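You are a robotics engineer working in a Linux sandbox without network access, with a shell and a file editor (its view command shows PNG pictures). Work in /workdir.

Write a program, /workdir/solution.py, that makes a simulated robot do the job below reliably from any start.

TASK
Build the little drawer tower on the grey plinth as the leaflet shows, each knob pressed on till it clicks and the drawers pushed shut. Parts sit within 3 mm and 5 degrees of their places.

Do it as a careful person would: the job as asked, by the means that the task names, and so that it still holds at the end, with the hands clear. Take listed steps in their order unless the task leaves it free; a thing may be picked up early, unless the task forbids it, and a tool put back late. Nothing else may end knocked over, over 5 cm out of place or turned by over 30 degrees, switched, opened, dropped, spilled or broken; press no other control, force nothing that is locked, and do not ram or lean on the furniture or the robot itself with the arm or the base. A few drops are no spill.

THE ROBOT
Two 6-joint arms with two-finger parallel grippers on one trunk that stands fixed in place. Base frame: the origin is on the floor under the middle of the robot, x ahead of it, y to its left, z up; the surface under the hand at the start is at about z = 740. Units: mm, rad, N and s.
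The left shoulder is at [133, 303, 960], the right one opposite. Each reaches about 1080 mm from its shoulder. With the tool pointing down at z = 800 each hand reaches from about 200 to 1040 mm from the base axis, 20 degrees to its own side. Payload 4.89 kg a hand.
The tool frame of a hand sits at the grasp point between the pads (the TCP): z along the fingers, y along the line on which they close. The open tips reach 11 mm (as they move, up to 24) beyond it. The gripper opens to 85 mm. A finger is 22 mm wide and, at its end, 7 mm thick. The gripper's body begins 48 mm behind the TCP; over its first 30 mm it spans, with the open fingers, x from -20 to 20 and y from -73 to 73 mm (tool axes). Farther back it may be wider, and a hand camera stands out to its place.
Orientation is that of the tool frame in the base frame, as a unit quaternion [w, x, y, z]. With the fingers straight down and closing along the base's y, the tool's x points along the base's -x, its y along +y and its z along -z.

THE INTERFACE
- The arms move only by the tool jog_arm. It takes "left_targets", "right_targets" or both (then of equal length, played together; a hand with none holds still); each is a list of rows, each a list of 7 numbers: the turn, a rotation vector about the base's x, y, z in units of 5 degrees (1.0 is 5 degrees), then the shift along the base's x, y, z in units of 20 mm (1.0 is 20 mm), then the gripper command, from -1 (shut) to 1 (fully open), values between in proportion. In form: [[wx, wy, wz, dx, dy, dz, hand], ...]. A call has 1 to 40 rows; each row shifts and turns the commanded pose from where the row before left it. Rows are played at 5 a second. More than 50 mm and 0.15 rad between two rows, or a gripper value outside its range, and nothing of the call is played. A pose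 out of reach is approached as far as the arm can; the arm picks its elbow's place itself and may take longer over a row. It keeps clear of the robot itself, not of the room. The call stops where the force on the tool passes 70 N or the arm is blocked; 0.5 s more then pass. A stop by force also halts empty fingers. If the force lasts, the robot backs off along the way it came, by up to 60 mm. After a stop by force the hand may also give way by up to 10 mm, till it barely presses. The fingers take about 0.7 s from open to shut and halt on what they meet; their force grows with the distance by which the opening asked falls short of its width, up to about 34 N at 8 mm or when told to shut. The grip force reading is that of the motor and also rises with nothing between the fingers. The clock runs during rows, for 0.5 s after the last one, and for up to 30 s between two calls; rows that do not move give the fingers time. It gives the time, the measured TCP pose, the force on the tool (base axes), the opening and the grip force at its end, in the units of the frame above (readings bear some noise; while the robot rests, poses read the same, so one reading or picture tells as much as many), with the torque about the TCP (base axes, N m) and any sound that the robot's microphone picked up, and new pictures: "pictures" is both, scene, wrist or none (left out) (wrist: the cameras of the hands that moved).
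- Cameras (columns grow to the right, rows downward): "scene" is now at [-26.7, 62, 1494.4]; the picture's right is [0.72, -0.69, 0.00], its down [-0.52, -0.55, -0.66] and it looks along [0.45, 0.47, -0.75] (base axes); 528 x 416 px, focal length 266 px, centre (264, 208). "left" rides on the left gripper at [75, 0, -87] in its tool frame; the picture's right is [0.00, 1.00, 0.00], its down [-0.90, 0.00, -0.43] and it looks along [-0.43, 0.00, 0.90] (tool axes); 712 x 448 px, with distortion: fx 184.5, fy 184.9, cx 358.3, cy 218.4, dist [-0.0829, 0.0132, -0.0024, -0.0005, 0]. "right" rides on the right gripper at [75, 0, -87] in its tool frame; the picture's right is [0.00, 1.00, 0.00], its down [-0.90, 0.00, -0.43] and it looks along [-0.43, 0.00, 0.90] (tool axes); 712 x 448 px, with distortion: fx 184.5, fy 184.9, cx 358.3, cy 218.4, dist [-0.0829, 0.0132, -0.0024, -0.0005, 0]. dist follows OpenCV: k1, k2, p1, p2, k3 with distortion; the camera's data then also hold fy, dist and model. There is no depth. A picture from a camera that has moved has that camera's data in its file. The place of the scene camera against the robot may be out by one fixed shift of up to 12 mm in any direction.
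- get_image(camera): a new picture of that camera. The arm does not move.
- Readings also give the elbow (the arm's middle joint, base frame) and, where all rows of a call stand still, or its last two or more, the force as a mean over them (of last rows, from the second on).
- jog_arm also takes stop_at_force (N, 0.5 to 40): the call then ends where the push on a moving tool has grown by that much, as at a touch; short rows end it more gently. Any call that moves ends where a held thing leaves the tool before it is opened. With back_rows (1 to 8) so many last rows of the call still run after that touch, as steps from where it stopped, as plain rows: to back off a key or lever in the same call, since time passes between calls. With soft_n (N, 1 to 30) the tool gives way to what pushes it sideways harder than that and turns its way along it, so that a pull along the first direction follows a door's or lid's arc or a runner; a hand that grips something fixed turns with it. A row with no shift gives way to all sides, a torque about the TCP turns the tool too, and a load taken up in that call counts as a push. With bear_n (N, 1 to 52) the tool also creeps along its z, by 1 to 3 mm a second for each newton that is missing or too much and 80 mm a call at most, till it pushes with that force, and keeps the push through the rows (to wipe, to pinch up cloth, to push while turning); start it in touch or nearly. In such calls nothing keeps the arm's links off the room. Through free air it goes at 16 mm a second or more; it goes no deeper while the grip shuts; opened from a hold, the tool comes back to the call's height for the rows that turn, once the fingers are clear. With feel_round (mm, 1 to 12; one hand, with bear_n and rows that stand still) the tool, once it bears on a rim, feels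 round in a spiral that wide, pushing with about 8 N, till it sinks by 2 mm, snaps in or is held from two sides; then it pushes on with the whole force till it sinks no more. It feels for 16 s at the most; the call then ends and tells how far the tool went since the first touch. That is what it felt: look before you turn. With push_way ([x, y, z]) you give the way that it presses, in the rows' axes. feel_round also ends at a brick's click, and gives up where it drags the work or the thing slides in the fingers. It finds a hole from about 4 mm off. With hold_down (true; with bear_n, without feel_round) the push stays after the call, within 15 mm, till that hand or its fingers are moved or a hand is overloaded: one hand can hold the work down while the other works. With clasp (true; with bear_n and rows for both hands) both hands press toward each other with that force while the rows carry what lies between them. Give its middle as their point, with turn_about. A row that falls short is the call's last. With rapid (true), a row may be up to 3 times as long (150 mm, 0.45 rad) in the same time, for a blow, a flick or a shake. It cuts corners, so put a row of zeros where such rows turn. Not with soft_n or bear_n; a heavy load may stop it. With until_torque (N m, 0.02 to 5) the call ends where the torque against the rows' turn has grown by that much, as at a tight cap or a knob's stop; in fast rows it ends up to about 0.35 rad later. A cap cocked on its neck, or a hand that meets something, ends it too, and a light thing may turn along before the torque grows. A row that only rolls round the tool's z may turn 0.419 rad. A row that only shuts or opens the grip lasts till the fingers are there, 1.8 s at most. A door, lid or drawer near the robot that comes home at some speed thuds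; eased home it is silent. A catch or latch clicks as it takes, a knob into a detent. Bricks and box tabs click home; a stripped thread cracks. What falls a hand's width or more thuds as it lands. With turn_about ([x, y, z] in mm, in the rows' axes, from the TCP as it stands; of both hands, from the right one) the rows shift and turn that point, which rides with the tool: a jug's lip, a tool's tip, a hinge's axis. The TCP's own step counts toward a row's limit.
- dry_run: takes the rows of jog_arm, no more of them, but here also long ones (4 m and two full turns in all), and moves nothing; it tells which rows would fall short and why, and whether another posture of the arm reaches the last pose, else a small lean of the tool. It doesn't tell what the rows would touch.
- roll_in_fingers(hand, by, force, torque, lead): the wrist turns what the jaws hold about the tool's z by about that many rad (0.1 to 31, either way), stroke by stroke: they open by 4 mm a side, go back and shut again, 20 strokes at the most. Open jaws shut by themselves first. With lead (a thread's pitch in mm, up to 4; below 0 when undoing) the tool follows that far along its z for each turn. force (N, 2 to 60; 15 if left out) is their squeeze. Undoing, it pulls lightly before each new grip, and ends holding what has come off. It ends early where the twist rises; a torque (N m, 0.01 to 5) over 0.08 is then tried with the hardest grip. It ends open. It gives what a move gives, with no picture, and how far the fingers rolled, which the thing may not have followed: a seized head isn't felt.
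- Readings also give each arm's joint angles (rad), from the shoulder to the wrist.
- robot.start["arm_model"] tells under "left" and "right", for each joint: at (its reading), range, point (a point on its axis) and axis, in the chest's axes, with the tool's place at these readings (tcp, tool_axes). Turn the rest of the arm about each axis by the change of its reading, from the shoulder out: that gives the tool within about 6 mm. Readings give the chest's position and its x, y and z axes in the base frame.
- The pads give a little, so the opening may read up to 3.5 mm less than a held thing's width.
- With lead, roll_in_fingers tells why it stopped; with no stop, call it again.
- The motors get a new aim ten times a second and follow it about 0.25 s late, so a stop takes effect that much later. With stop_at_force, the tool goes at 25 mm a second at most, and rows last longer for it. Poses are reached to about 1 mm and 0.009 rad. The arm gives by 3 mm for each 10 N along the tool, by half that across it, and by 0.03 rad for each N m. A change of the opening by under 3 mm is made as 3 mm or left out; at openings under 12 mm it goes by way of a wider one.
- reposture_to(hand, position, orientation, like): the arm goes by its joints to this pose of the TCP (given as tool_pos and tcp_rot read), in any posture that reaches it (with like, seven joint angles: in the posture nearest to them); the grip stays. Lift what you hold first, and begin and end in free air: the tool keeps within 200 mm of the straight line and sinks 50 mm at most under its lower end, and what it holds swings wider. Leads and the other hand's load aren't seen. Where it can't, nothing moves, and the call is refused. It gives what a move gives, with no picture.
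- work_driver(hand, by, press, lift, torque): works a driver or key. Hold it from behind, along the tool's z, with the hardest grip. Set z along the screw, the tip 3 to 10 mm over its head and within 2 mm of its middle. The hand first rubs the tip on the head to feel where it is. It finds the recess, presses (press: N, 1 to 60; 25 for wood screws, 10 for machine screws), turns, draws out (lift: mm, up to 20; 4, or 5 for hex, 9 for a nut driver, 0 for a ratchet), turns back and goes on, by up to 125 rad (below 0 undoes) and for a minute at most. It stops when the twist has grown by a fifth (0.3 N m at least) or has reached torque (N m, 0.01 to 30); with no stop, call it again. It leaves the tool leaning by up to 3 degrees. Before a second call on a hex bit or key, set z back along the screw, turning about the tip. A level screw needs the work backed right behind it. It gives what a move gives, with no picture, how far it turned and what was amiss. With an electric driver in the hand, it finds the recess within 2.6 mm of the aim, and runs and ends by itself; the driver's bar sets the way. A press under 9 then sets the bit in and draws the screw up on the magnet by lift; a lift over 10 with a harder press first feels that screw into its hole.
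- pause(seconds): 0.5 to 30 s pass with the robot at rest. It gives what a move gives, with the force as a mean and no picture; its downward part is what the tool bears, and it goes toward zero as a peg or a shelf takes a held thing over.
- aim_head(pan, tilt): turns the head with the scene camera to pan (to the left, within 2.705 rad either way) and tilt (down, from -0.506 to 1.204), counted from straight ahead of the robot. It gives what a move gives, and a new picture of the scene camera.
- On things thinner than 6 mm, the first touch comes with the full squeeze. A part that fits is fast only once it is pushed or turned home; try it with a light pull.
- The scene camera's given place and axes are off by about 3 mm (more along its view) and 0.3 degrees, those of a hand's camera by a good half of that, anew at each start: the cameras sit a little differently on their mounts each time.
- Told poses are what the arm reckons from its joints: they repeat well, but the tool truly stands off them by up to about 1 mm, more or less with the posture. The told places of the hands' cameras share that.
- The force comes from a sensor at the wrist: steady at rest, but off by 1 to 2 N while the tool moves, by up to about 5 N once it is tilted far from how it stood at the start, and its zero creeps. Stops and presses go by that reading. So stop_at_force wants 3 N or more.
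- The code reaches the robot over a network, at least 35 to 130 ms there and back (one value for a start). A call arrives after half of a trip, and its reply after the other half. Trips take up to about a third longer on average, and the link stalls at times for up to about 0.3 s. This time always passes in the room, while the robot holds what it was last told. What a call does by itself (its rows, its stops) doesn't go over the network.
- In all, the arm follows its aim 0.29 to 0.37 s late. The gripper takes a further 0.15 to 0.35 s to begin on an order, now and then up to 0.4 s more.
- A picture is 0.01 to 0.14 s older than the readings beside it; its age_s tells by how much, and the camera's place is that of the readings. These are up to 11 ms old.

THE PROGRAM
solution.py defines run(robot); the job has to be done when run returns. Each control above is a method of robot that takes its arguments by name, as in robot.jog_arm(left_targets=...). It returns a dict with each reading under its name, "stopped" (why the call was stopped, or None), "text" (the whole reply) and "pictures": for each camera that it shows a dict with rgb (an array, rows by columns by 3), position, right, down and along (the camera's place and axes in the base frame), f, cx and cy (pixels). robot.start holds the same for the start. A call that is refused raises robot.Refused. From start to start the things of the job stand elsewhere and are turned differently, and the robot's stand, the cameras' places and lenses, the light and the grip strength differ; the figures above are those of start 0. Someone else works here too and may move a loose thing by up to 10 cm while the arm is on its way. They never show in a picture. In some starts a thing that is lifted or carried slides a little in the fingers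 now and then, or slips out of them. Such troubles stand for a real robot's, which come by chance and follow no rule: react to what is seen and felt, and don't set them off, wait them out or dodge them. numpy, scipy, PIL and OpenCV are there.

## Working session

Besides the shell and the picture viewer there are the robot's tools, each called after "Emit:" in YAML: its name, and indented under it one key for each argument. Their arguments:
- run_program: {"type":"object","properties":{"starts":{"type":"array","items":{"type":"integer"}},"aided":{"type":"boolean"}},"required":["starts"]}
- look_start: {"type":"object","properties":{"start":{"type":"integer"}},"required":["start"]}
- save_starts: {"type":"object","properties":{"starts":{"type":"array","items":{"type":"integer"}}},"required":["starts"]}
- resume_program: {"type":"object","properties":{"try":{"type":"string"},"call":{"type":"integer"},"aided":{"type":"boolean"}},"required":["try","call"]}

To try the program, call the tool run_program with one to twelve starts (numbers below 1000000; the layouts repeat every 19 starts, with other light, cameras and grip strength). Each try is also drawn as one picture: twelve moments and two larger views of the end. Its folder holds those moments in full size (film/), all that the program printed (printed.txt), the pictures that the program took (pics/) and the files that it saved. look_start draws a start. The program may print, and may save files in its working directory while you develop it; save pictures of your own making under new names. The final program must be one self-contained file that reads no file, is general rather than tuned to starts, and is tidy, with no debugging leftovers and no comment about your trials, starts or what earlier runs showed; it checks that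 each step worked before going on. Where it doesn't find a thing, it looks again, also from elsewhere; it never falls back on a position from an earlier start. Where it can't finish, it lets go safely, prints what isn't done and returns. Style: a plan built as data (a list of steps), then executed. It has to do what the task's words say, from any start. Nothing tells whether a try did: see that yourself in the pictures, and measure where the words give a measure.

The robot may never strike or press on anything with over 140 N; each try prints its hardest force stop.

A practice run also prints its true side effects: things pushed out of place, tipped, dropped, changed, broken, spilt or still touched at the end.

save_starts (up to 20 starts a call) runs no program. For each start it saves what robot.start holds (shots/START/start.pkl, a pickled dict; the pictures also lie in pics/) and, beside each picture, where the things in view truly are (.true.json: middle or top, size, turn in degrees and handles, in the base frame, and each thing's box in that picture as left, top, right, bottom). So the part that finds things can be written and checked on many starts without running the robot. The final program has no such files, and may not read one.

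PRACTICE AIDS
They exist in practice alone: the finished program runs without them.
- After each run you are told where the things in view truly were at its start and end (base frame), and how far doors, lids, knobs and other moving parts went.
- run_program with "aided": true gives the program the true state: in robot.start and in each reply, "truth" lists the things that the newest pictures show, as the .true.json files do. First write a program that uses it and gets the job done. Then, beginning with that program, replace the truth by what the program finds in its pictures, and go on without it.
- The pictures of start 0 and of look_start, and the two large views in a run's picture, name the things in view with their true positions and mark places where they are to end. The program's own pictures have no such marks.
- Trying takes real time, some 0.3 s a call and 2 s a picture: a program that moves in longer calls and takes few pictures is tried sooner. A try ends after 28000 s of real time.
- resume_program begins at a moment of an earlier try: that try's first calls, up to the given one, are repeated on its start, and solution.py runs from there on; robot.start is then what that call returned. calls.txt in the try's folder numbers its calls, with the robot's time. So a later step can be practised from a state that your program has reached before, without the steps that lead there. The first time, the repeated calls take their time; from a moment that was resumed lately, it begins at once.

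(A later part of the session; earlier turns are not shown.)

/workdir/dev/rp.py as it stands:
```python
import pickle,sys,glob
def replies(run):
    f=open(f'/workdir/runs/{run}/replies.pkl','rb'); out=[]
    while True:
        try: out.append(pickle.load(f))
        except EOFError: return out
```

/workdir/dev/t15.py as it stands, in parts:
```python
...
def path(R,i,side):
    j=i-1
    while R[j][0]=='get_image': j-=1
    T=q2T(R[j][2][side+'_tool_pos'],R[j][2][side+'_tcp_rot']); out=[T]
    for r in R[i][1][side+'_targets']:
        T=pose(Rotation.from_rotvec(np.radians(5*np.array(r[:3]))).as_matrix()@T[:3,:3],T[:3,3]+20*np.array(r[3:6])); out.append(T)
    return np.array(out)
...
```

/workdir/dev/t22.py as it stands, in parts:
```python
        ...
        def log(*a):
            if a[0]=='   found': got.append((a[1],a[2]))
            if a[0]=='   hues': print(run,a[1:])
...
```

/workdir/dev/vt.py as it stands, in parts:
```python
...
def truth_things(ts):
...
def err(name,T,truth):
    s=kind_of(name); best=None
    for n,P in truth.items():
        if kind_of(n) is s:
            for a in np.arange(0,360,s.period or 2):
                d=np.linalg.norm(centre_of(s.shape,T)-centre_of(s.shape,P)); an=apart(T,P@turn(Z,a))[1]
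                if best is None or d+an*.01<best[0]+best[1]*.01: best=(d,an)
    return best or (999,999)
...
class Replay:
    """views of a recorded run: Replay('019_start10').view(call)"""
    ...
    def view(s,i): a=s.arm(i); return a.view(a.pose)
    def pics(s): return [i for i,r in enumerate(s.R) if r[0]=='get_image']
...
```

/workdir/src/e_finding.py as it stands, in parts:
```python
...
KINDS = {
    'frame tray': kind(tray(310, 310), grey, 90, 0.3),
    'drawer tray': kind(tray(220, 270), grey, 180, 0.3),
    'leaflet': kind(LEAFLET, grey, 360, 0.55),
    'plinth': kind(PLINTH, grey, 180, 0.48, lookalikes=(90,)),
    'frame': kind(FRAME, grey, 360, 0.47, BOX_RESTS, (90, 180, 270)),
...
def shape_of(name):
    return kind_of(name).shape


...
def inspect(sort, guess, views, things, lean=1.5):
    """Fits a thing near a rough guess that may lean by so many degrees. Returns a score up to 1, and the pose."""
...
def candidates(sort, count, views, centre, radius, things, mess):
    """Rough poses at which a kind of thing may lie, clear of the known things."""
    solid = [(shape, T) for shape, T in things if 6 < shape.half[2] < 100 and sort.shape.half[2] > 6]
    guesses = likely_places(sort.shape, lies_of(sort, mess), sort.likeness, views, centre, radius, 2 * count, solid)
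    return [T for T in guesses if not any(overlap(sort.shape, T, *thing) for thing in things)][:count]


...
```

```bash
cd /workdir; grep -n "SETBACK" runs/026_*/log.txt; grep -n -B6 -A22 "knob 3 is not where" runs/026_start41/log.txt | cut -c1-220
```

```text
runs/026_start39/log.txt:54:SETBACK 53 the frame 3 did not go into its place
runs/026_start39/log.txt:68:SETBACK 65 the frame 2 is not where it was
runs/026_start39/log.txt:239:SETBACK 263 the knob 3 is not where it was
runs/026_start39/log.txt:265:SETBACK 298 the teal drawer is not shut
runs/026_start40/log.txt:250:SETBACK 289 the pink drawer is not shut
runs/026_start41/log.txt:100:SETBACK 115 the top slipped out of the fingers
runs/026_start41/log.txt:188:SETBACK 226 the purple drawer did not go into its place
runs/026_start41/log.txt:254:SETBACK 301 the knob 3 is not where it was
runs/026_start41/log.txt:258:SETBACK 319 there is no way to bring the knob 3 to the tower
runs/026_start44/log.txt:136:SETBACK 151 the pink drawer did not go into its place
runs/026_start44/log.txt:143:SETBACK 159 the pink drawer did not go into its place
runs/026_start44/log.txt:213:SETBACK 240 the fingers did not get hold of the knob 2
runs/026_start44/log.txt:245:SETBACK 283 the tower is not where it was
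runs/026_start44/log.txt:281:SETBACK 315 the tower is not where it was
runs/026_start49/log.txt:59:SETBACK 65 the frame 2 is not where it was
runs/026_start53/log.txt:148:SETBACK 160 the pink drawer is not shut
runs/026_start53/log.txt:154:SETBACK 165 the pink drawer is not shut
runs/026_start53/log.txt:255:SETBACK 288 the teal drawer is not shut
runs/026_start65/log.txt:120:SETBACK 138 the teal drawer did not go into its place
runs/026_start65/log.txt:251:SETBACK 297 the teal drawer is not shut
runs/026_start65/log.txt:257:SETBACK 302 the teal drawer is not shut
248-   tower 0.56 0.56 133 change (0.7 2.1 -0.2|-0.2 0.1 0.3)  [true off [ 1.1  0.2 -1.3] yaw 0.2]
249-   check knob 2 0.51 7 (0.8 -0.3 0.1|-0.0 0.3 -0.0) [1.01 0.93 0.56]
250-   colour 0.97
251-STEP press on knob 3 2 purple drawer # 298
252-  take knob 3 left 4.92 grip (-9.4 0.0 27.5|166.3 0.0 68.9) # 299
253-   sharpen knob 3 0.10 7 change (2.4 0.2 0.3|-0.1 0.0 0.0) [true off [-15.2 315.2 -22.2] yaw 47.0]
254:SETBACK 301 the knob 3 is not where it was
255-   found knob 3 0.4 [603.  92. 745.] [ 0.05 -0.06  1.  ]
256-  refound knob 3 (603.3 91.5 737.2|-3.6 -3.0 0.3) [true off [ 72.9 157.   -6.8] yaw -47.7]
257-  stopover None
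258-SETBACK 319 there is no way to bring the knob 3 to the tower
259-   found knob 3 0.69 [530. -65. 752.] [0.01 0.01 1.  ]
260-  refound knob 3 (529.9 -65.1 743.7|0.4 -0.5 0.0) [true off [-0.1 -0.2 -0.3] yaw -48.0]
261-   find tower 0.54 0.54 (-0.9 0.0 0.3|0.0 -0.1 -0.2) (-0.9 0.1 0.3|0.0 -0.1 -0.2)
262-  take knob 3 right 4.14 grip (-9.4 0.0 27.5|166.3 0.0 68.9) # 332
263-   sharpen knob 3 0.73 7 change (0.3 -0.7 0.4|-0.4 0.5 -0.0) [true off [ 0.2 -0.9  0.1] yaw -48.0]
264-   width 20.8 at (0.5 -0.2 0.4|0.1 -0.1 -0.3)
265-   in hand knob 3 0.88 [0.88, 0.88, 0.88] 4 off (0.3 -0.0 0.0|-0.0 -0.0 0.0) w 20.8
266-   in hand knob 3 0.81 [0.83, 0.82, 0.83] 4 off (0.1 0.0 0.0|0.0 -0.0 -0.0) w 20.8
267-   vantage -0.73 [  0. 110.  90.   0.] # 340
268-   in hand knob 3 0.58 [0.59, 0.59, 0.58] 4 off (-0.3 -0.0 -0.0|-0.0 0.0 0.0) w 20.8
269-   tower 0.40 0.37 219 change (1.4 -0.7 0.2|-0.0 0.1 0.1)  [true off [ 0.9 -0.6 -0.3] yaw 0.1]
270-      #347 stopped in row 9 (left hand): force's li | 
271-   hold (0.4 0.1 1.1|0.1 -0.8 0.2) [-4.3  0.9 33.7]
272-   in hand knob 3 0.65 [0.71, 0.71, 0.71] 4 off (-0.6 0.0 -0.1|0.0 -0.0 -0.0) w 20.8
273-   tower 0.57 0.57 148 change (-0.0 -0.1 -0.6|0.0 -0.1 0.0)  [true off [ 0.8 -0.7 -0.9] yaw 0.2]
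274-   check purple drawer 0.82 8 (-0.5 0.1 0.4|-0.1 0.0 -0.0) [0.48 0.33 0.28]
275-   ready (0.3 -0.1 10.8|0.1 -0.0 -0.1)
276-      #353 stopped in row 9 (right hand): force's l | 
```

```bash
cd /workdir; sed -n 1,48p runs/026_start41/log.txt | cut -c1-200; grep -n "knob" runs/026_start41/log.txt | sed -n 1,40p | cut -c1-200
```

```text
   found pink drawer 0.62 [590.  22. 804.] [-0.01 -1.    0.  ]
   found teal drawer 0.6 [653. -35. 803.] [-0.   -1.   -0.01]
   found purple drawer 0.57 [ 697. -105.  803.] [ 0.01 -1.   -0.  ]
   hues ('purple drawer', 'pink drawer', 'teal drawer') [-81. -12. 169.]
   found drawer tray 0.61 [626. -67. 742.] [-0.    0.01  1.  ]
   found frame tray 0.5 [994. 302. 745.] [ 0.01 -0.    1.  ]
   found plinth 0.7 [859.  15. 745.] [0. 0. 1.]
   found leaflet 0.7 [1049. -138.  870.] [-0.  0.  1.]
   found pink drawer 0.57 [590.  22. 803.] [ 0. -1.  0.]
   found teal drawer 0.54 [ 696. -106.  804.] [-0.   -1.   -0.01]
   found purple drawer 0.53 [653. -35. 804.] [ 0.01 -1.    0.  ]
   found knob 1 0.51 [ 554. -102.  749.] [-0. -0.  1.]
   hues ('purple drawer', 'teal drawer', 'pink drawer') [-83. 168. -13.]
   found pink drawer 0.61 [ 696. -106.  804.] [-0.   -1.   -0.01]
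   found teal drawer 0.61 [590.  22. 804.] [-0.   -1.    0.01]
   found purple drawer 0.54 [653. -35. 804.] [ 0.   -1.    0.01]
   found knob 1 0.51 [ 554. -102.  750.] [-0.01 -0.01  1.  ]
   found knob 2 0.51 [ 623. -183.  750.] [ 0. -0.  1.]
   hues ('teal drawer', 'purple drawer', 'pink drawer') [168. -81. -13.]
   found pink drawer 0.61 [ 696. -106.  804.] [-0.   -1.   -0.01]
   found teal drawer 0.58 [589.  22. 804.] [-0.01 -1.   -0.  ]
   found purple drawer 0.54 [653. -35. 804.] [ 0.   -1.    0.01]
   found knob 1 0.51 [ 554. -102.  750.] [-0.01 -0.01  1.  ]
   found knob 2 0.46 [ 623. -183.  751.] [ 0. -0.  1.]
   found knob 3 0.42 [796. 286. 751.] [-0.  0.  1.]
   hues ('teal drawer', 'purple drawer', 'pink drawer') [167. -83. -12.]
   found plinth 0.65 [857.  14. 747.] [0.   0.03 1.  ]
   found frame 1 0.78 [886. 300. 771.] [ 0. -0.  1.]
   found frame 2 0.74 [993. 407. 771.] [ 0. -0.  1.]
   found top 0.71 [1101.  300.  757.] [-0.01  0.01  1.  ]
   found frame 3 0.7 [993. 193. 771.] [ 0. -0.  1.]
   purple drawer [true off [-0.6 -0.1  0.8] yaw -0.1]
   pink drawer [true off [-0.3  0.3  0.8] yaw -0.8]
   teal drawer [true off [ 0.3 -0.   0.9] yaw 0.3]
   drawer tray [true off [ 0.2 -3.1  0.5] yaw 179.6]
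   frame tray [true off [0.4 1.7 0.5] yaw -179.9]
   leaflet [true off [-12.9  17.   -3. ] yaw 0.7]
   knob 1 [true off [ 0.4 -0.6 -1.6] yaw 68.0]
   knob 2 [true off [ 0.6 -0.2 -1.4] yaw -29.0]
   knob 3 [true off [266.5 351.   -1.4] yaw -48.0]
   frame 1 [true off [0.2 0.3 0.8] yaw -0.0]
   frame 2 [true off [-0.7 -0.5  0.8] yaw 0.0]
   top [true off [-0.3  0.2  0.3] yaw 179.9]
   frame 3 [true off [-0.6  0.1  0.7] yaw 0.0]
STEP stack frame 1 0 plinth # 50
site (0.0 0.0 0.0|0.0 0.0 156.0) {'sites': np.int64(422), 'least': np.float64(2.6535447511957404), 'parts': [('teal drawer', 0.9), ('pink drawer', 0.6), ('frame 2', 0.6), ('frame 1', 0.2), ('frame 3',
  take frame 1 left 0.23 grip (-50.2 -5.9 47.9|-119.3 -119.3 -15.7) # 50
   sharpen frame 1 0.81 86 change (0.2 -0.1 0.1|0.1 0.1 0.0) [true off [-0.1  0.2  0.9] yaw -0.0]
12:   found knob 1 0.51 [ 554. -102.  749.] [-0. -0.  1.]
17:   found knob 1 0.51 [ 554. -102.  750.] [-0.01 -0.01  1.  ]
18:   found knob 2 0.51 [ 623. -183.  750.] [ 0. -0.  1.]
23:   found knob 1 0.51 [ 554. -102.  750.] [-0.01 -0.01  1.  ]
24:   found knob 2 0.46 [ 623. -183.  751.] [ 0. -0.  1.]
25:   found knob 3 0.42 [796. 286. 751.] [-0.  0.  1.]
38:   knob 1 [true off [ 0.4 -0.6 -1.6] yaw 68.0]
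39:   knob 2 [true off [ 0.6 -0.2 -1.4] yaw -29.0]
40:   knob 3 [true off [266.5 351.   -1.4] yaw -48.0]
46:site (0.0 0.0 0.0|0.0 0.0 156.0) {'sites': np.int64(422), 'least': np.float64(2.6535447511957404), 'parts': [('teal drawer', 0.9), ('pink drawer', 0.6), ('frame 2', 0.6), ('frame 1', 0.2), ('frame 
208:STEP press on knob 1 0 pink drawer # 244
209:  take knob 1 right 4.6 grip (-9.4 0.0 27.5|166.3 0.0 68.9) # 244
210:   sharpen knob 1 0.67 7 change (0.0 0.0 1.7|0.5 -0.4 0.1) [true off [ 0.4 -0.6  0. ] yaw 68.1]
212:   in hand knob 1 0.87 [0.87, 0.87, 0.87] 4 off (-0.0 -0.0 -0.0|-0.0 -0.0 0.0) w 20.8
213:   in hand knob 1 0.87 [0.87, 0.87, 0.87] 4 off (-0.1 0.0 -0.0|0.0 -0.0 -0.0) w 20.8
215:   in hand knob 1 0.59 [0.59, 0.59, 0.61] 4 off (-0.1 -0.0 -0.0|-0.0 -0.0 0.0) w 20.8
219:   in hand knob 1 0.80 [0.79, 0.79, 0.8] 4 off (0.9 0.0 0.1|0.0 -0.0 -0.0) w 20.8
226:   check knob 1 0.58 7 (0.2 -0.5 0.7|-0.0 -0.1 -0.0) [1.   0.93 0.56]
228:STEP press on knob 2 1 teal drawer # 270
229:  take knob 2 right 4.62 grip (-9.4 0.0 27.5|166.3 0.0 68.9) # 272
230:   sharpen knob 2 0.56 7 change (-0.6 -0.3 1.4|0.1 0.2 0.0) [true off [ 0.  -0.5  0. ] yaw -29.0]
232:   in hand knob 2 0.70 [0.7, 0.7, 0.73] 4 off (0.2 -0.0 0.0|-0.0 -0.0 0.0) w 20.8
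234:   in hand knob 2 0.75 [0.75, 0.75, 0.74] 4 off (0.0 0.0 0.0|0.0 0.0 -0.0) w 20.8
236:   in hand knob 2 0.64 [0.64, 0.64, 0.64] 4 off (-0.2 -0.0 -0.0|-0.0 0.0 0.0) w 20.8
240:   in hand knob 2 0.58 [0.61, 0.6, 0.61] 4 off (-0.7 0.0 -0.1|0.0 0.0 -0.0) w 20.8
249:   check knob 2 0.51 7 (0.8 -0.3 0.1|-0.0 0.3 -0.0) [1.01 0.93 0.56]
251:STEP press on knob 3 2 purple drawer # 298
252:  take knob 3 left 4.92 grip (-9.4 0.0 27.5|166.3 0.0 68.9) # 299
253:   sharpen knob 3 0.10 7 change (2.4 0.2 0.3|-0.1 0.0 0.0) [true off [-15.2 315.2 -22.2] yaw 47.0]
254:SETBACK 301 the knob 3 is not where it was
255:   found knob 3 0.4 [603.  92. 745.] [ 0.05 -0.06  1.  ]
256:  refound knob 3 (603.3 91.5 737.2|-3.6 -3.0 0.3) [true off [ 72.9 157.   -6.8] yaw -47.7]
258:SETBACK 319 there is no way to bring the knob 3 to the tower
259:   found knob 3 0.69 [530. -65. 752.] [0.01 0.01 1.  ]
260:  refound knob 3 (529.9 -65.1 743.7|0.4 -0.5 0.0) [true off [-0.1 -0.2 -0.3] yaw -48.0]
262:  take knob 3 right 4.14 grip (-9.4 0.0 27.5|166.3 0.0 68.9) # 332
263:   sharpen knob 3 0.73 7 change (0.3 -0.7 0.4|-0.4 0.5 -0.0) [true off [ 0.2 -0.9  0.1] yaw -48.0]
265:   in hand knob 3 0.88 [0.88, 0.88, 0.88] 4 off (0.3 -0.0 0.0|-0.0 -0.0 0.0) w 20.8
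266:   in hand knob 3 0.81 [0.83, 0.82, 0.83] 4 off (0.1 0.0 0.0|0.0 -0.0 -0.0) w 20.8
268:   in hand knob 3 0.58 [0.59, 0.59, 0.58] 4 off (-0.3 -0.0 -0.0|-0.0 0.0 0.0) w 20.8
```

```bash
cd /workdir; sed -n 225,300p runs/026_start44/log.txt | cut -c1-200; cat dev/t31.py; cat dev/tr.py
```

```text
      #261 stopped in row 9 (left hand): force's li | 
   hold (0.3 -0.1 1.2|-0.2 -0.4 0.3) [-4.6  1.1 34.7]
   in hand knob 2 0.79 [0.79, 0.8, 0.8] 4 off (0.4 0.0 0.0|0.0 -0.0 -0.0) w 20.8
   tower 0.63 0.63 99 change (0.1 -0.0 0.4|0.2 0.1 -0.1)  [true off [1.  0.5 0.4] yaw -0.1]
   check teal drawer 0.90 8 (0.3 -0.2 0.1|-0.0 -0.1 0.0) [0.49 0.29 0.28]
   ready (0.1 0.4 10.6|-0.1 0.0 -0.1)
      #267 stopped in row 14 (right hand): force's  | heard: snap
   pressed (0.7 -0.6 0.8|-0.2 -0.4 -0.1) [-5.5  1.7 -0.7] True
   tower 0.60 0.60 147 change (-0.4 2.2 -0.2|-0.1 0.0 -0.1)  [true off [2.3 0.2 0.1] yaw -0.2]
   check knob 2 0.53 7 (0.4 -0.0 0.2|-0.0 0.0 0.0) [1.32 0.38 0.57]
   colour 0.93
STEP press on knob 3 2 purple drawer # 272
  take knob 3 right 4.27 grip (-9.4 0.0 27.5|166.3 0.0 68.9) # 273
   sharpen knob 3 0.67 7 change (-0.3 0.7 0.4|0.2 -0.4 -0.0) [true off [-0.3  0.3 -0. ] yaw 119.0]
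   width 20.8 at (-0.1 0.0 0.1|0.1 -0.2 0.1)
   in hand knob 3 0.80 [0.8, 0.8, 0.8] 4 off (0.3 0.0 0.0|0.0 -0.0 -0.0) w 20.8
   in hand knob 3 0.90 [0.91, 0.9, 0.9] 4 off (0.2 0.0 0.0|0.0 -0.0 -0.0) w 20.8
   vantage -0.79 [  0. 110.  90.   0.] # 281
   in hand knob 3 0.88 [0.88, 0.88, 0.88] 4 off (0.1 0.0 0.0|0.0 -0.0 -0.0) w 20.8
   tower 0.41 0.41 216 change (0.6 -0.7 -0.9|0.1 -0.1 -0.2)  [true off [ 1.4 -0.2 -0.8] yaw -0.4]
SETBACK 283 the tower is not where it was
   in hand knob 3 0.92 [0.92, 0.92, 0.92] 4 off (0.2 0.0 0.0|0.0 -0.0 -0.0) w 20.8
   in hand knob 3 0.95 [0.95, 0.95, 0.95] 4 off (0.1 0.0 0.0|0.0 -0.0 -0.0) w 20.8
   in hand knob 3 0.89 [0.89, 0.89, 0.89] 4 off (-0.4 0.0 -0.0|0.0 -0.0 -0.0) w 20.8
   find tower 0.5 0.5 (0.9 -0.8 -1.3|0.1 -0.2 -0.2) (0.9 -0.8 -1.3|0.1 -0.2 -0.2)
   vantage -0.74 [  0. 110.  90.   0.] # 289
   in hand knob 3 0.88 [0.88, 0.88, 0.89] 4 off (-0.4 0.0 -0.0|0.0 -0.0 -0.0) w 20.8
   tower 0.42 0.43 216 change (-0.2 -0.2 -0.1|0.0 -0.0 -0.1)  [true off [ 1.1 -0.2 -0.6] yaw -0.5]
      #294 stopped in row 9 (left hand): force's li | 
   hold (0.2 0.1 0.6|0.4 -0.0 0.2) [-5.7  1.5 35. ]
   in hand knob 3 0.47 [0.51, 0.51, 0.52] 4 off (0.4 -0.0 0.1|-0.0 -0.0 0.0) w 20.4
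   tower 0.60 0.60 145 change (-0.6 0.5 1.0|0.1 0.2 0.4)  [true off [0.8 0.3 0.4] yaw -0.2]
   check purple drawer 0.93 8 (0.1 -0.0 0.2|-0.0 -0.1 0.0) [0.49 0.29 0.28]
   ready (-0.5 -0.4 10.3|0.0 0.3 0.1)
      #300 stopped in row 13 (right hand): force's  | 
   pressed (-0.3 -1.5 3.8|-0.1 -0.5 -0.1) [-4.8  1.4 -0.8] False
      #301 stopped in row 5 (right hand): it sank and bears again, or is held from two sides; the commanded pose is now the measured one | the right tool went since the first touch: [2.3, 0.8, -0.3] /
   felt round (1.6 -0.5 -2.7|2.7 -0.4 0.1) [-6.9  2.4 -0.9] True
   tower 0.53 0.53 170 change (-0.9 3.1 -0.5|-0.1 -0.0 -0.2)  [true off [ 2.1  0.2 -0.1] yaw -0.4]
   check knob 3 0.35 7 (0.6 -0.1 -0.1|-0.0 0.1 0.0) [1.33 0.45 0.6 ]
   colour 0.99
   vantage -0.69 [ 55. 110.   0.   0.] # 306
   tower 0.45 0.39 238 change (1.0 -1.1 -0.3|0.2 -0.3 0.2)  [true off [ 0.7 -0.4 -0.4] yaw -0.2]
   check knob 3 0.55 13 (-1.0 -1.0 1.8|-1.3 -0.9 -0.0) [0.61 0.4  0.49]
   colour 0.96
STEP push shut teal drawer 1 teal drawer # 308
   vantage -0.65 [110.  55.   0.   0.] # 309
   tower 0.48 0.48 221 change (-1.1 -0.1 0.7|-0.1 0.2 -0.0)  [true off [0.9 0.7 0.3] yaw -0.2]
   check teal drawer 0.93 21 (1.4 -2.6 0.3|-0.3 0.0 0.3) [0.48 0.32 0.05]
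STEP push shut pink drawer 0 pink drawer # 311
   vantage -0.61 [110.  55.   0.   0.] # 311
   tower 0.46 0.46 192 change (-0.0 -0.6 0.0|-0.1 -0.0 -1.5)  [true off [0.3 0.9 0.3] yaw -1.7]
   check pink drawer 0.90 21 (0.6 -2.4 0.2|-0.2 -0.0 0.1) [0.48 0.33 0.05]
STEP push shut purple drawer 2 purple drawer # 313
   vantage -0.72 [  0. 110.  90.   0.] # 313
   tower 0.42 0.42 220 change (1.1 1.0 -1.0|0.3 -0.1 1.2)  [true off [ 0.9 -0.4 -0.7] yaw -0.5]
SETBACK 315 the tower is not where it was
   find tower 0.5 0.5 (1.0 1.2 -1.0|0.6 -0.0 1.3) (1.0 1.2 -1.0|0.6 -0.0 1.3)
   vantage -0.66 [ 0. 55. 90.  0.] # 322
   tower 0.54 0.54 210 change (0.3 -0.7 0.0|0.2 -0.0 0.1)  [true off [ 0.4 -0.4 -0.5] yaw -0.4]
   check purple drawer 0.85 23 (-0.5 -0.4 0.2|-0.2 0.0 -0.1) [0.26 0.23 0.05]
calls 325 cpu 102
"""full pictures of a run: python dev/t31.py RUN call,call,..  (next picture at or after each call)"""
exec(open('/workdir/dev/vt.py').read())
r=Replay(sys.argv[1]); ps=r.pics(); ims=[]
for c in eval(sys.argv[2]+','):
    i=next(p for p in ps if p>=c); im=np.ascontiguousarray(r.R[i][2]['pictures'][r.R[i][1]['camera']]['rgb'][...,::-1]); cv2.putText(im,f"{i} {r.R[i][1]['camera']}",(5,22),0,.7,(0,0,255),2); ims.append(im)
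tile(ims,int(sys.argv[3]) if len(sys.argv)>3 else 2)
"""tr.py RUN word from to: true places by call"""
import sys; sys.path.insert(0,'/workdir/dev')
from rp import replies
R=replies(sys.argv[1]); last={}
for i in range(int(sys.argv[3]),int(sys.argv[4])):
    n,kw,r=R[i]
    for t in r.get('truth') or []:
        if any(w in t['name'] for w in sys.argv[2].split(',')):
            v=(tuple(t['centre']),t.get('yaw'))
            if last.get(t['name'])!=v: print(i,n,t['name'],*v)
            last[t['name']]=v
```

```bash
cd /workdir; cat dev/vt.py; OMP_NUM_THREADS=1 python -c "
exec(open('/workdir/dev/vt.py').read())
r=Replay('026_start41'); print(r.pics()[:30])
"
```

```text
import sys,pickle,json,glob,os,time
sys.path.insert(0,'/workdir/dev')
for f in sorted(glob.glob('/workdir/src/*.py')): exec(compile(open(f).read(),f,'exec'))
def log(*a): pass
def show(T): return '(' + ' '.join(f'{v:.1f}' for v in T[:3, 3]) + '|' + ' '.join(f'{v:.1f}' for v in np.degrees(Rotation.from_matrix(T[:3, :3]).as_rotvec())) + ')'
def call_no(): return 0
def true_error(*a): return ''
def truth_pose(t):
    n=t['name']; c=np.array(t['centre'],float); R=turn(Z,t.get('yaw',0))
    if 'plinth' in n: return 'plinth',PLINTH,shift([*c[:2],t['foot_top_z'][0]])@R
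    if n=='tower frame': return 'frame',FRAME,shift([*c[:2],t['foot_top_z'][0]])@R
    if n=='tower top': return 'top',TOP,shift([*c[:2],t['foot_top_z'][0]])@R
    if 'little' in n: return n.split()[1],DRAWER,shift([*c[:2],t['foot_top_z'][0]])@R@turn(X,-90)@shift([0,-112,-20.5])
    if 'knob' in n: return 'knob',KNOB,shift([*c[:2],t['foot_top_z'][0]])@R
    return None
def q2T(p,q): return pose(Rotation.from_quat([q[1],q[2],q[3],q[0]]).as_matrix(),p)
def load(d,n,slip=np.eye(4)):
    r=pickle.load(open(f'/workdir/{d}/{n}.pkl','rb')); T=pose(r['R'],r['p']); v=View(r['pic'],T,slip@inverse(T)@camera_pose(r['pic']),r['width']); v.rec=r; return v
def start_view(s,side,slip=np.eye(4)):
    d=pickle.load(open(f'/workdir/shots/{s}/start.pkl','rb'))
    T=q2T(d[side+'_tool_pos'],d[side+'_tcp_rot']); return View(d['pictures'][side],T,slip@inverse(T)@camera_pose(d['pictures'][side]),d[side+'_gripper_width'])
def overlay(v,items,box=None,sc=3,others=None,label=''):
    if box is None:
        px=np.vstack([v.project(carry(T,s.corners)) for s,T in items]); c=np.clip((px.min(0)+px.max(0))/2,[110,80],[600,368]).astype(int); box=(c[0]-110,c[1]-80,c[0]+110,c[1]+80)
    im=cv2.resize(v.rgb[box[1]:box[3],box[0]:box[2],::-1].clip(0,255).astype(np.uint8),None,fx=sc,fy=sc,interpolation=cv2.INTER_CUBIC)
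    for k,(s,T) in enumerate(items):
        p,a,sh,_=v.edges(s,T,[o for j,o in enumerate(items) if j!=k] if others is None else others)
        for u in (v.project(p[sh])-box[:2]+0.5)*sc-0.5: cv2.circle(im,(int(u[0]*16),int(u[1]*16)),12,[(0,0,255),(0,255,0),(255,0,0),(0,255,255)][k%4],-1,cv2.LINE_AA,4)
    cv2.putText(im,str(label),(5,22),0,.7,(0,0,255),2)
    return im
def tile(ims,cols,out='/workdir/pics/a.png'):
    ims=list(ims)
    while len(ims)%cols: ims.append(ims[0]*0)
    cv2.imwrite(out,np.vstack([np.hstack(ims[i:i+cols]) for i in range(0,len(ims),cols)]))
np.set_printoptions(precision=2,suppress=True,linewidth=170)
def tune(score,d,steps,passes=3):
    d=dict(d); best=score(d)
    for p in range(passes):
        for k in steps:
            h=steps[k]/(1+p*0.5)
            for _ in range(4):
                a,b=score({**d,k:d[k]-h}),score({**d,k:d[k]+h})
                if max(a,b)<=best:
                    x=d[k]+0.5*h*(a-b)/min(a-2*best+b,-1e-9); s=score({**d,k:x})
                    if s>best: d[k],best=x,s
                    break
                d[k],best=(d[k]-h,a) if a>b else (d[k]+h,b)
        print({k:round(float(v),2) for k,v in d.items()},round(best,4),flush=True)
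    return d
_slips={}
def slips(s):
    if s not in _slips:
        out={}
        for side in('left','right'):
            v=start_view(s,side); f=fit(v.pads,v.tool,[v],2.5,0.1,axes=v.tool[:3,:3]); out[side]=inverse(f.pose)@v.tool
        _slips[s]=out
    return _slips[s]
def dview(s,n):
    p=f'/workdir/data/{s}/{n}.pkl'
    if not os.path.exists(p): return None
    side=pickle.load(open(p,'rb'))['side']; return load(f'data/{s}',n,slips(s)[side])
def dthings(s): return [x for x in map(truth_pose,pickle.load(open(f'/workdir/data/{s}/things.pkl','rb'))) if x]
def resting(shape,R):
    c=carry(R,shape.corners); return shift([-c[:,0].mean(),-c[:,1].mean(),-c[:,2].min()])@R
def all_truth(s): return pickle.load(open(f'/workdir/data/{s}/things.pkl','rb'))
def truth_things(ts):
    out={};n={'frame':0,'knob':0}
    for t in ts:
        x=truth_pose(t); name=t['name']
        if x:
            k=x[0]
            if k in n: n[k]+=1; k=f'{k} {n[k]}'
            if x[1] is DRAWER: k+=' drawer'
            out[k]=x[2]
        elif name in('frame tray','drawer tray','leaflet'): out[name]=shift([*t['centre'][:2],740])@turn(Z,t['yaw'])
    return out
def err(name,T,truth):
    s=kind_of(name); best=None
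    for n,P in truth.items():
        if kind_of(n) is s:
            for a in np.arange(0,360,s.period or 2):
                d=np.linalg.norm(centre_of(s.shape,T)-centre_of(s.shape,P)); an=apart(T,P@turn(Z,a))[1]
                if best is None or d+an*.01<best[0]+best[1]*.01: best=(d,an)
    return best or (999,999)
def true_world(s):
    w=World(); w.loose=truth_things(all_truth(s)); w.fence(); w.tower=w.loose.pop('plinth'); w.built['plinth']=np.eye(4); return w
from rp import replies
class Replay:
    """views of a recorded run: Replay('019_start10').view(call)"""
    def __init__(s,run):
        s.R=replies(run); st=s.R[0][2]
        class Rb: start=st
        s.arms={k:Arm(Rb,k,World(),{}) for k in SIDES}
    def arm(s,i):
        side=s.R[i][1]['camera']; a=s.arms[side]; j=i
        while s.R[j][0]=='get_image': j-=1
        a.note(s.R[j][2]); a.picture=s.R[i][2]['pictures'][side]; return a
    def view(s,i): a=s.arm(i); return a.view(a.pose)
    def pics(s): return [i for i,r in enumerate(s.R) if r[0]=='get_image']
    def truth(s,i): return s.R[i][2].get('truth')
def parse(t):
    a,b=t.strip('()').split('|'); return pose(Rotation.from_rotvec(np.radians(np.array(b.split(),float))).as_matrix(),np.array(a.split(),float))
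[5, 7, 9, 12, 14, 16, 19, 22, 25, 27, 29, 31, 33, 35, 37, 39, 41, 43, 46, 48, 50, 53, 57, 59, 62, 64, 71, 73, 77, 79]
```

```bash
cd /workdir; OMP_NUM_THREADS=1 python dev/t31.py 026_start41 16,19,22,25,29,33
```

```text
(no output)
```

View /workdir/pics/a.png

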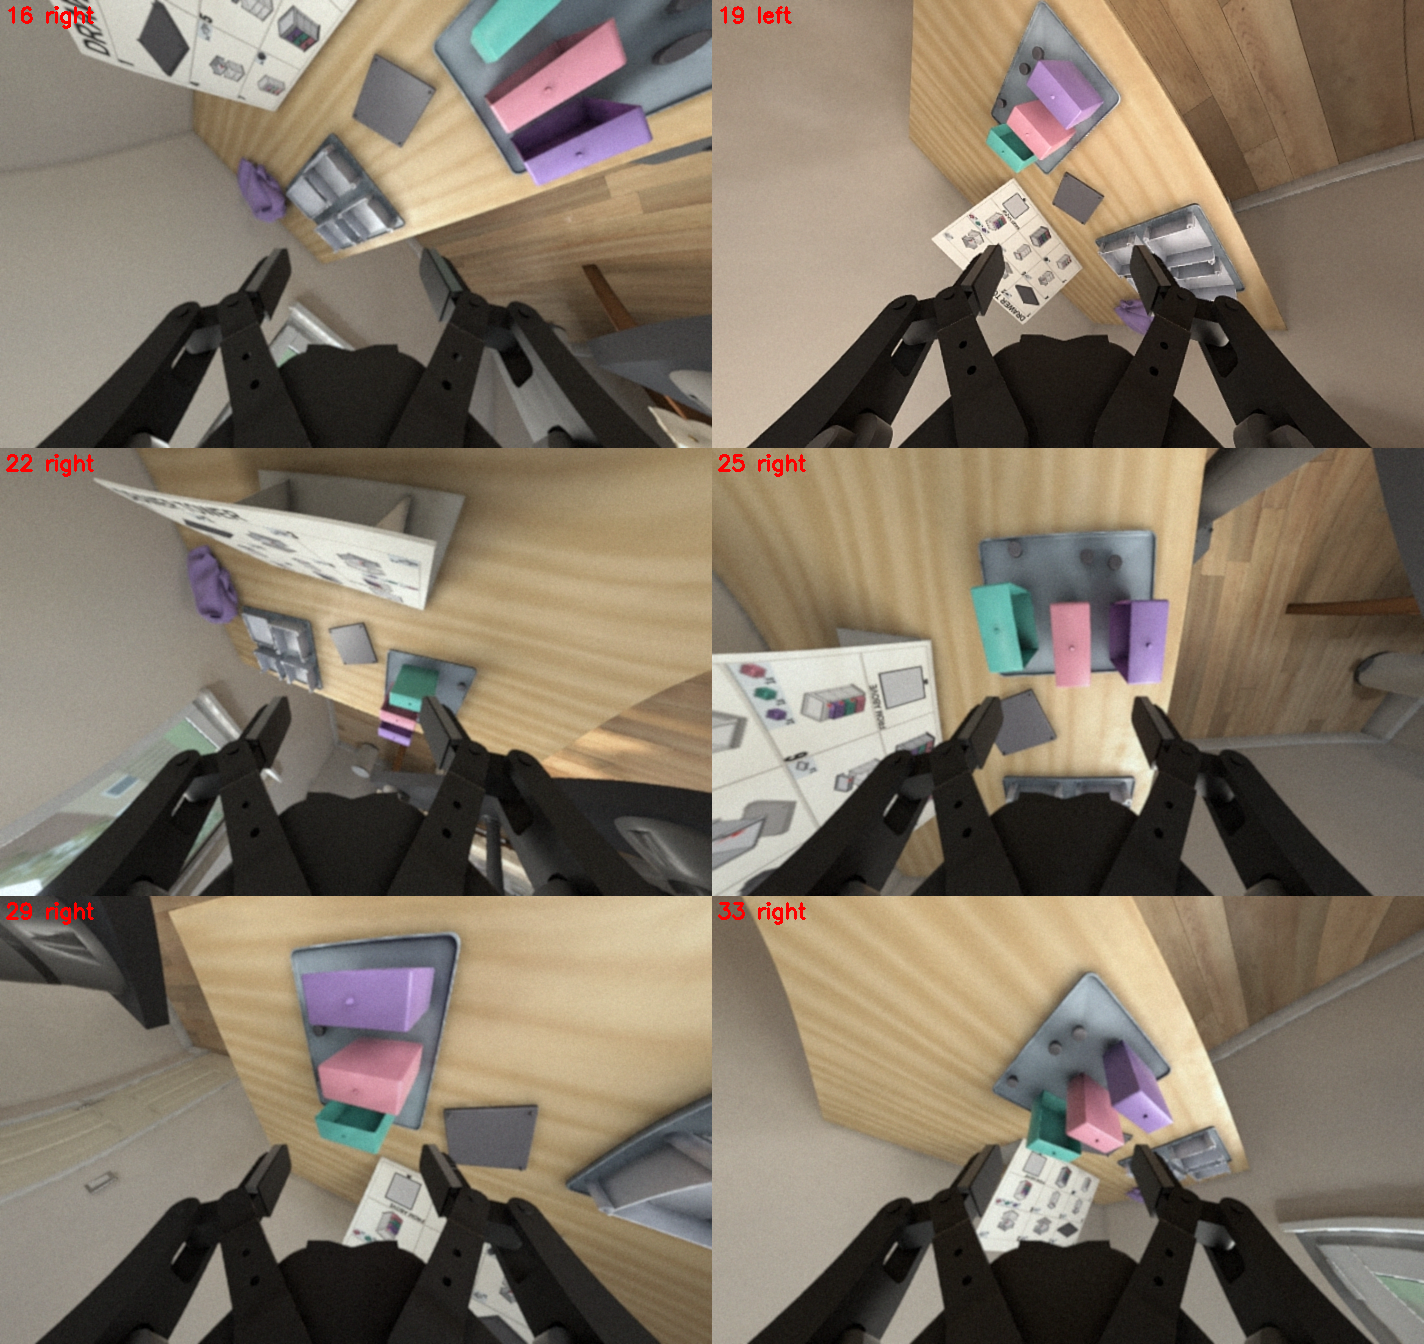

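```bash
cd /workdir; cat dev/t22.py; cat > dev/t33.py <<'E'
"""knob scores at the true places, with the survey's pictures"""
exec(open('/workdir/dev/vt.py').read())
for run in sorted(glob.glob(f'/workdir/runs/{sys.argv[1]}')):
    run=os.path.basename(run); r=Replay(run)
    n0=int(re.search(r'^STEP.*# (\d+)',open(f'/workdir/runs/{run}/log.txt').read(),re.M)[1])
    ps=[p for p in r.pics() if p<n0]; views=[r.view(p) for p in ps]
    ts={}
    for p in ps:
        for t in r.truth(p): ts[(t['name'],tuple(np.round(np.array(t['centre'])/5)))]=t
    truth=truth_things(list(ts.values()))
    things=[(shape_of(n),T) for n,T in truth.items() if 'knob' not in n and 'plinth' not in n]
    sort=KINDS['knob']; c=truth['drawer tray'][:3,3]
    cand=candidates(sort,24,views[:8],c,270,things,0)
    sc=[inspect(sort,T,views[:8],things) for T in cand]
    out=[]
    for n,T in truth.items():
        if 'knob' in n:
            d=[np.linalg.norm(T[:2,3]-x[:2,3]) for x in cand]; k=int(np.argmin(d))
            out.append(f'{inspect(sort,T,views[:8],things)[0]:.2f}/rank {k if d[k]<8 else None} {sc[k][0]:.2f}')
    false=[s for s,T in sc if err('knob 1',T,truth)[0]>8]
    print(run,len(ps),out,'false',np.round(sorted(false)[-3:],2),flush=True)
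E
OMP_NUM_THREADS=1 python dev/t33.py '026_*'
```

```text
"""recognition in the recorded surveys: scores of true finds and the best false ones"""
exec(open('/workdir/dev/vt.py').read())
import re
runs=[os.path.basename(p) for pat in sys.argv[1].split(',') for p in sorted(glob.glob(f'/workdir/runs/{pat}'))]
stat={}
for run in runs:
    r=Replay(run); end=int(re.search(r'STEP.*# (\d+)',open(f'/workdir/runs/{run}/log.txt').read()+'STEP # 37')[1])
    pics=[i for i in r.pics() if i<=end]; views=[r.view(i) for i in pics]
    ts={}
    for i in pics:
        for t in r.truth(i): ts[t['name'],tuple(np.round(np.array(t['centre'][:2])/12))]=t
    tt=truth_things(list(ts.values())); things=[]
    for names,vs,centre,radius in ((DRAWERS,views[:5],AHEAD-150*Y,480),(['drawer tray'],views[:5],tt['drawer tray'][:3,3],160),(['frame tray'],views[:5],AHEAD+200*Y,480),(['plinth'],views[:5],tt['plinth'][:3,3]+[60,40,0],200),(['leaflet'],views[:5],tt['plinth'][:3,3],520),(KNOBS,views,tt['drawer tray'][:3,3],270),(FRAMES+['top'],views,tt['frame tray'][:3,3],220)):
        got=[]
        def log(*a):
            if a[0]=='   found': got.append((a[1],a[2]))
            if a[0]=='   hues': print(run,a[1:])
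        found=recognise(names,vs,centre,radius,things); things+=[(shape_of(n),T) for n,T in found.items()]
        for n in names:
            k=n.rstrip(' 0123456789').split()[-1] if 'tray' not in n else n
            if n not in found: print(run,n,'missing'); continue
            d,a=err(n,found[n],{n:tt[n]} if n in DRAWERS else tt); s=dict(got).get(n,0)
            if d>(30 if n=='leaflet' else 7) or a>5 and 'knob' not in n: print(run,n,'wrong',round(d),round(a),s)
            else: stat.setdefault(k,[]).append((s,d))
for k,v in stat.items(): v=np.array(v); print(k,len(v),'score',np.percentile(v[:,0],[0,10,50]),'err',np.percentile(v[:,1],[50,90,100]))
026_start39 14 ['0.66/rank 0 0.66', '0.50/rank 2 0.50', '0.56/rank 1 0.55'] false [0.28 0.29 0.32]
026_start40 11 ['0.69/rank 2 0.69', '0.59/rank 0 0.58', '0.63/rank 1 0.63'] false [0.3  0.31 0.32]
026_start41 20 ['0.49/rank 0 0.47', '0.57/rank 1 0.59', '0.50/rank 2 0.48'] false [0.32 0.34 0.36]
026_start44 11 ['0.57/rank 0 0.57', '0.61/rank 2 0.62', '0.54/rank 1 0.55'] false [0.29 0.34 0.34]
026_start49 17 ['0.62/rank 0 0.58', '0.51/rank 1 0.50', '0.48/rank 4 0.46'] false [0.29 0.3  0.33]
026_start53 11 ['0.62/rank 2 0.62', '0.63/rank 0 0.62', '0.57/rank 1 0.58'] false [0.33 0.36 0.36]
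026_start54 14 ['0.56/rank 0 0.52', '0.52/rank 2 0.49', '0.51/rank 1 0.53'] false [0.24 0.25 0.29]
026_start65 11 ['0.61/rank 2 0.62', '0.69/rank 1 0.69', '0.63/rank 0 0.62'] false [0.35 0.35 0.37]
```

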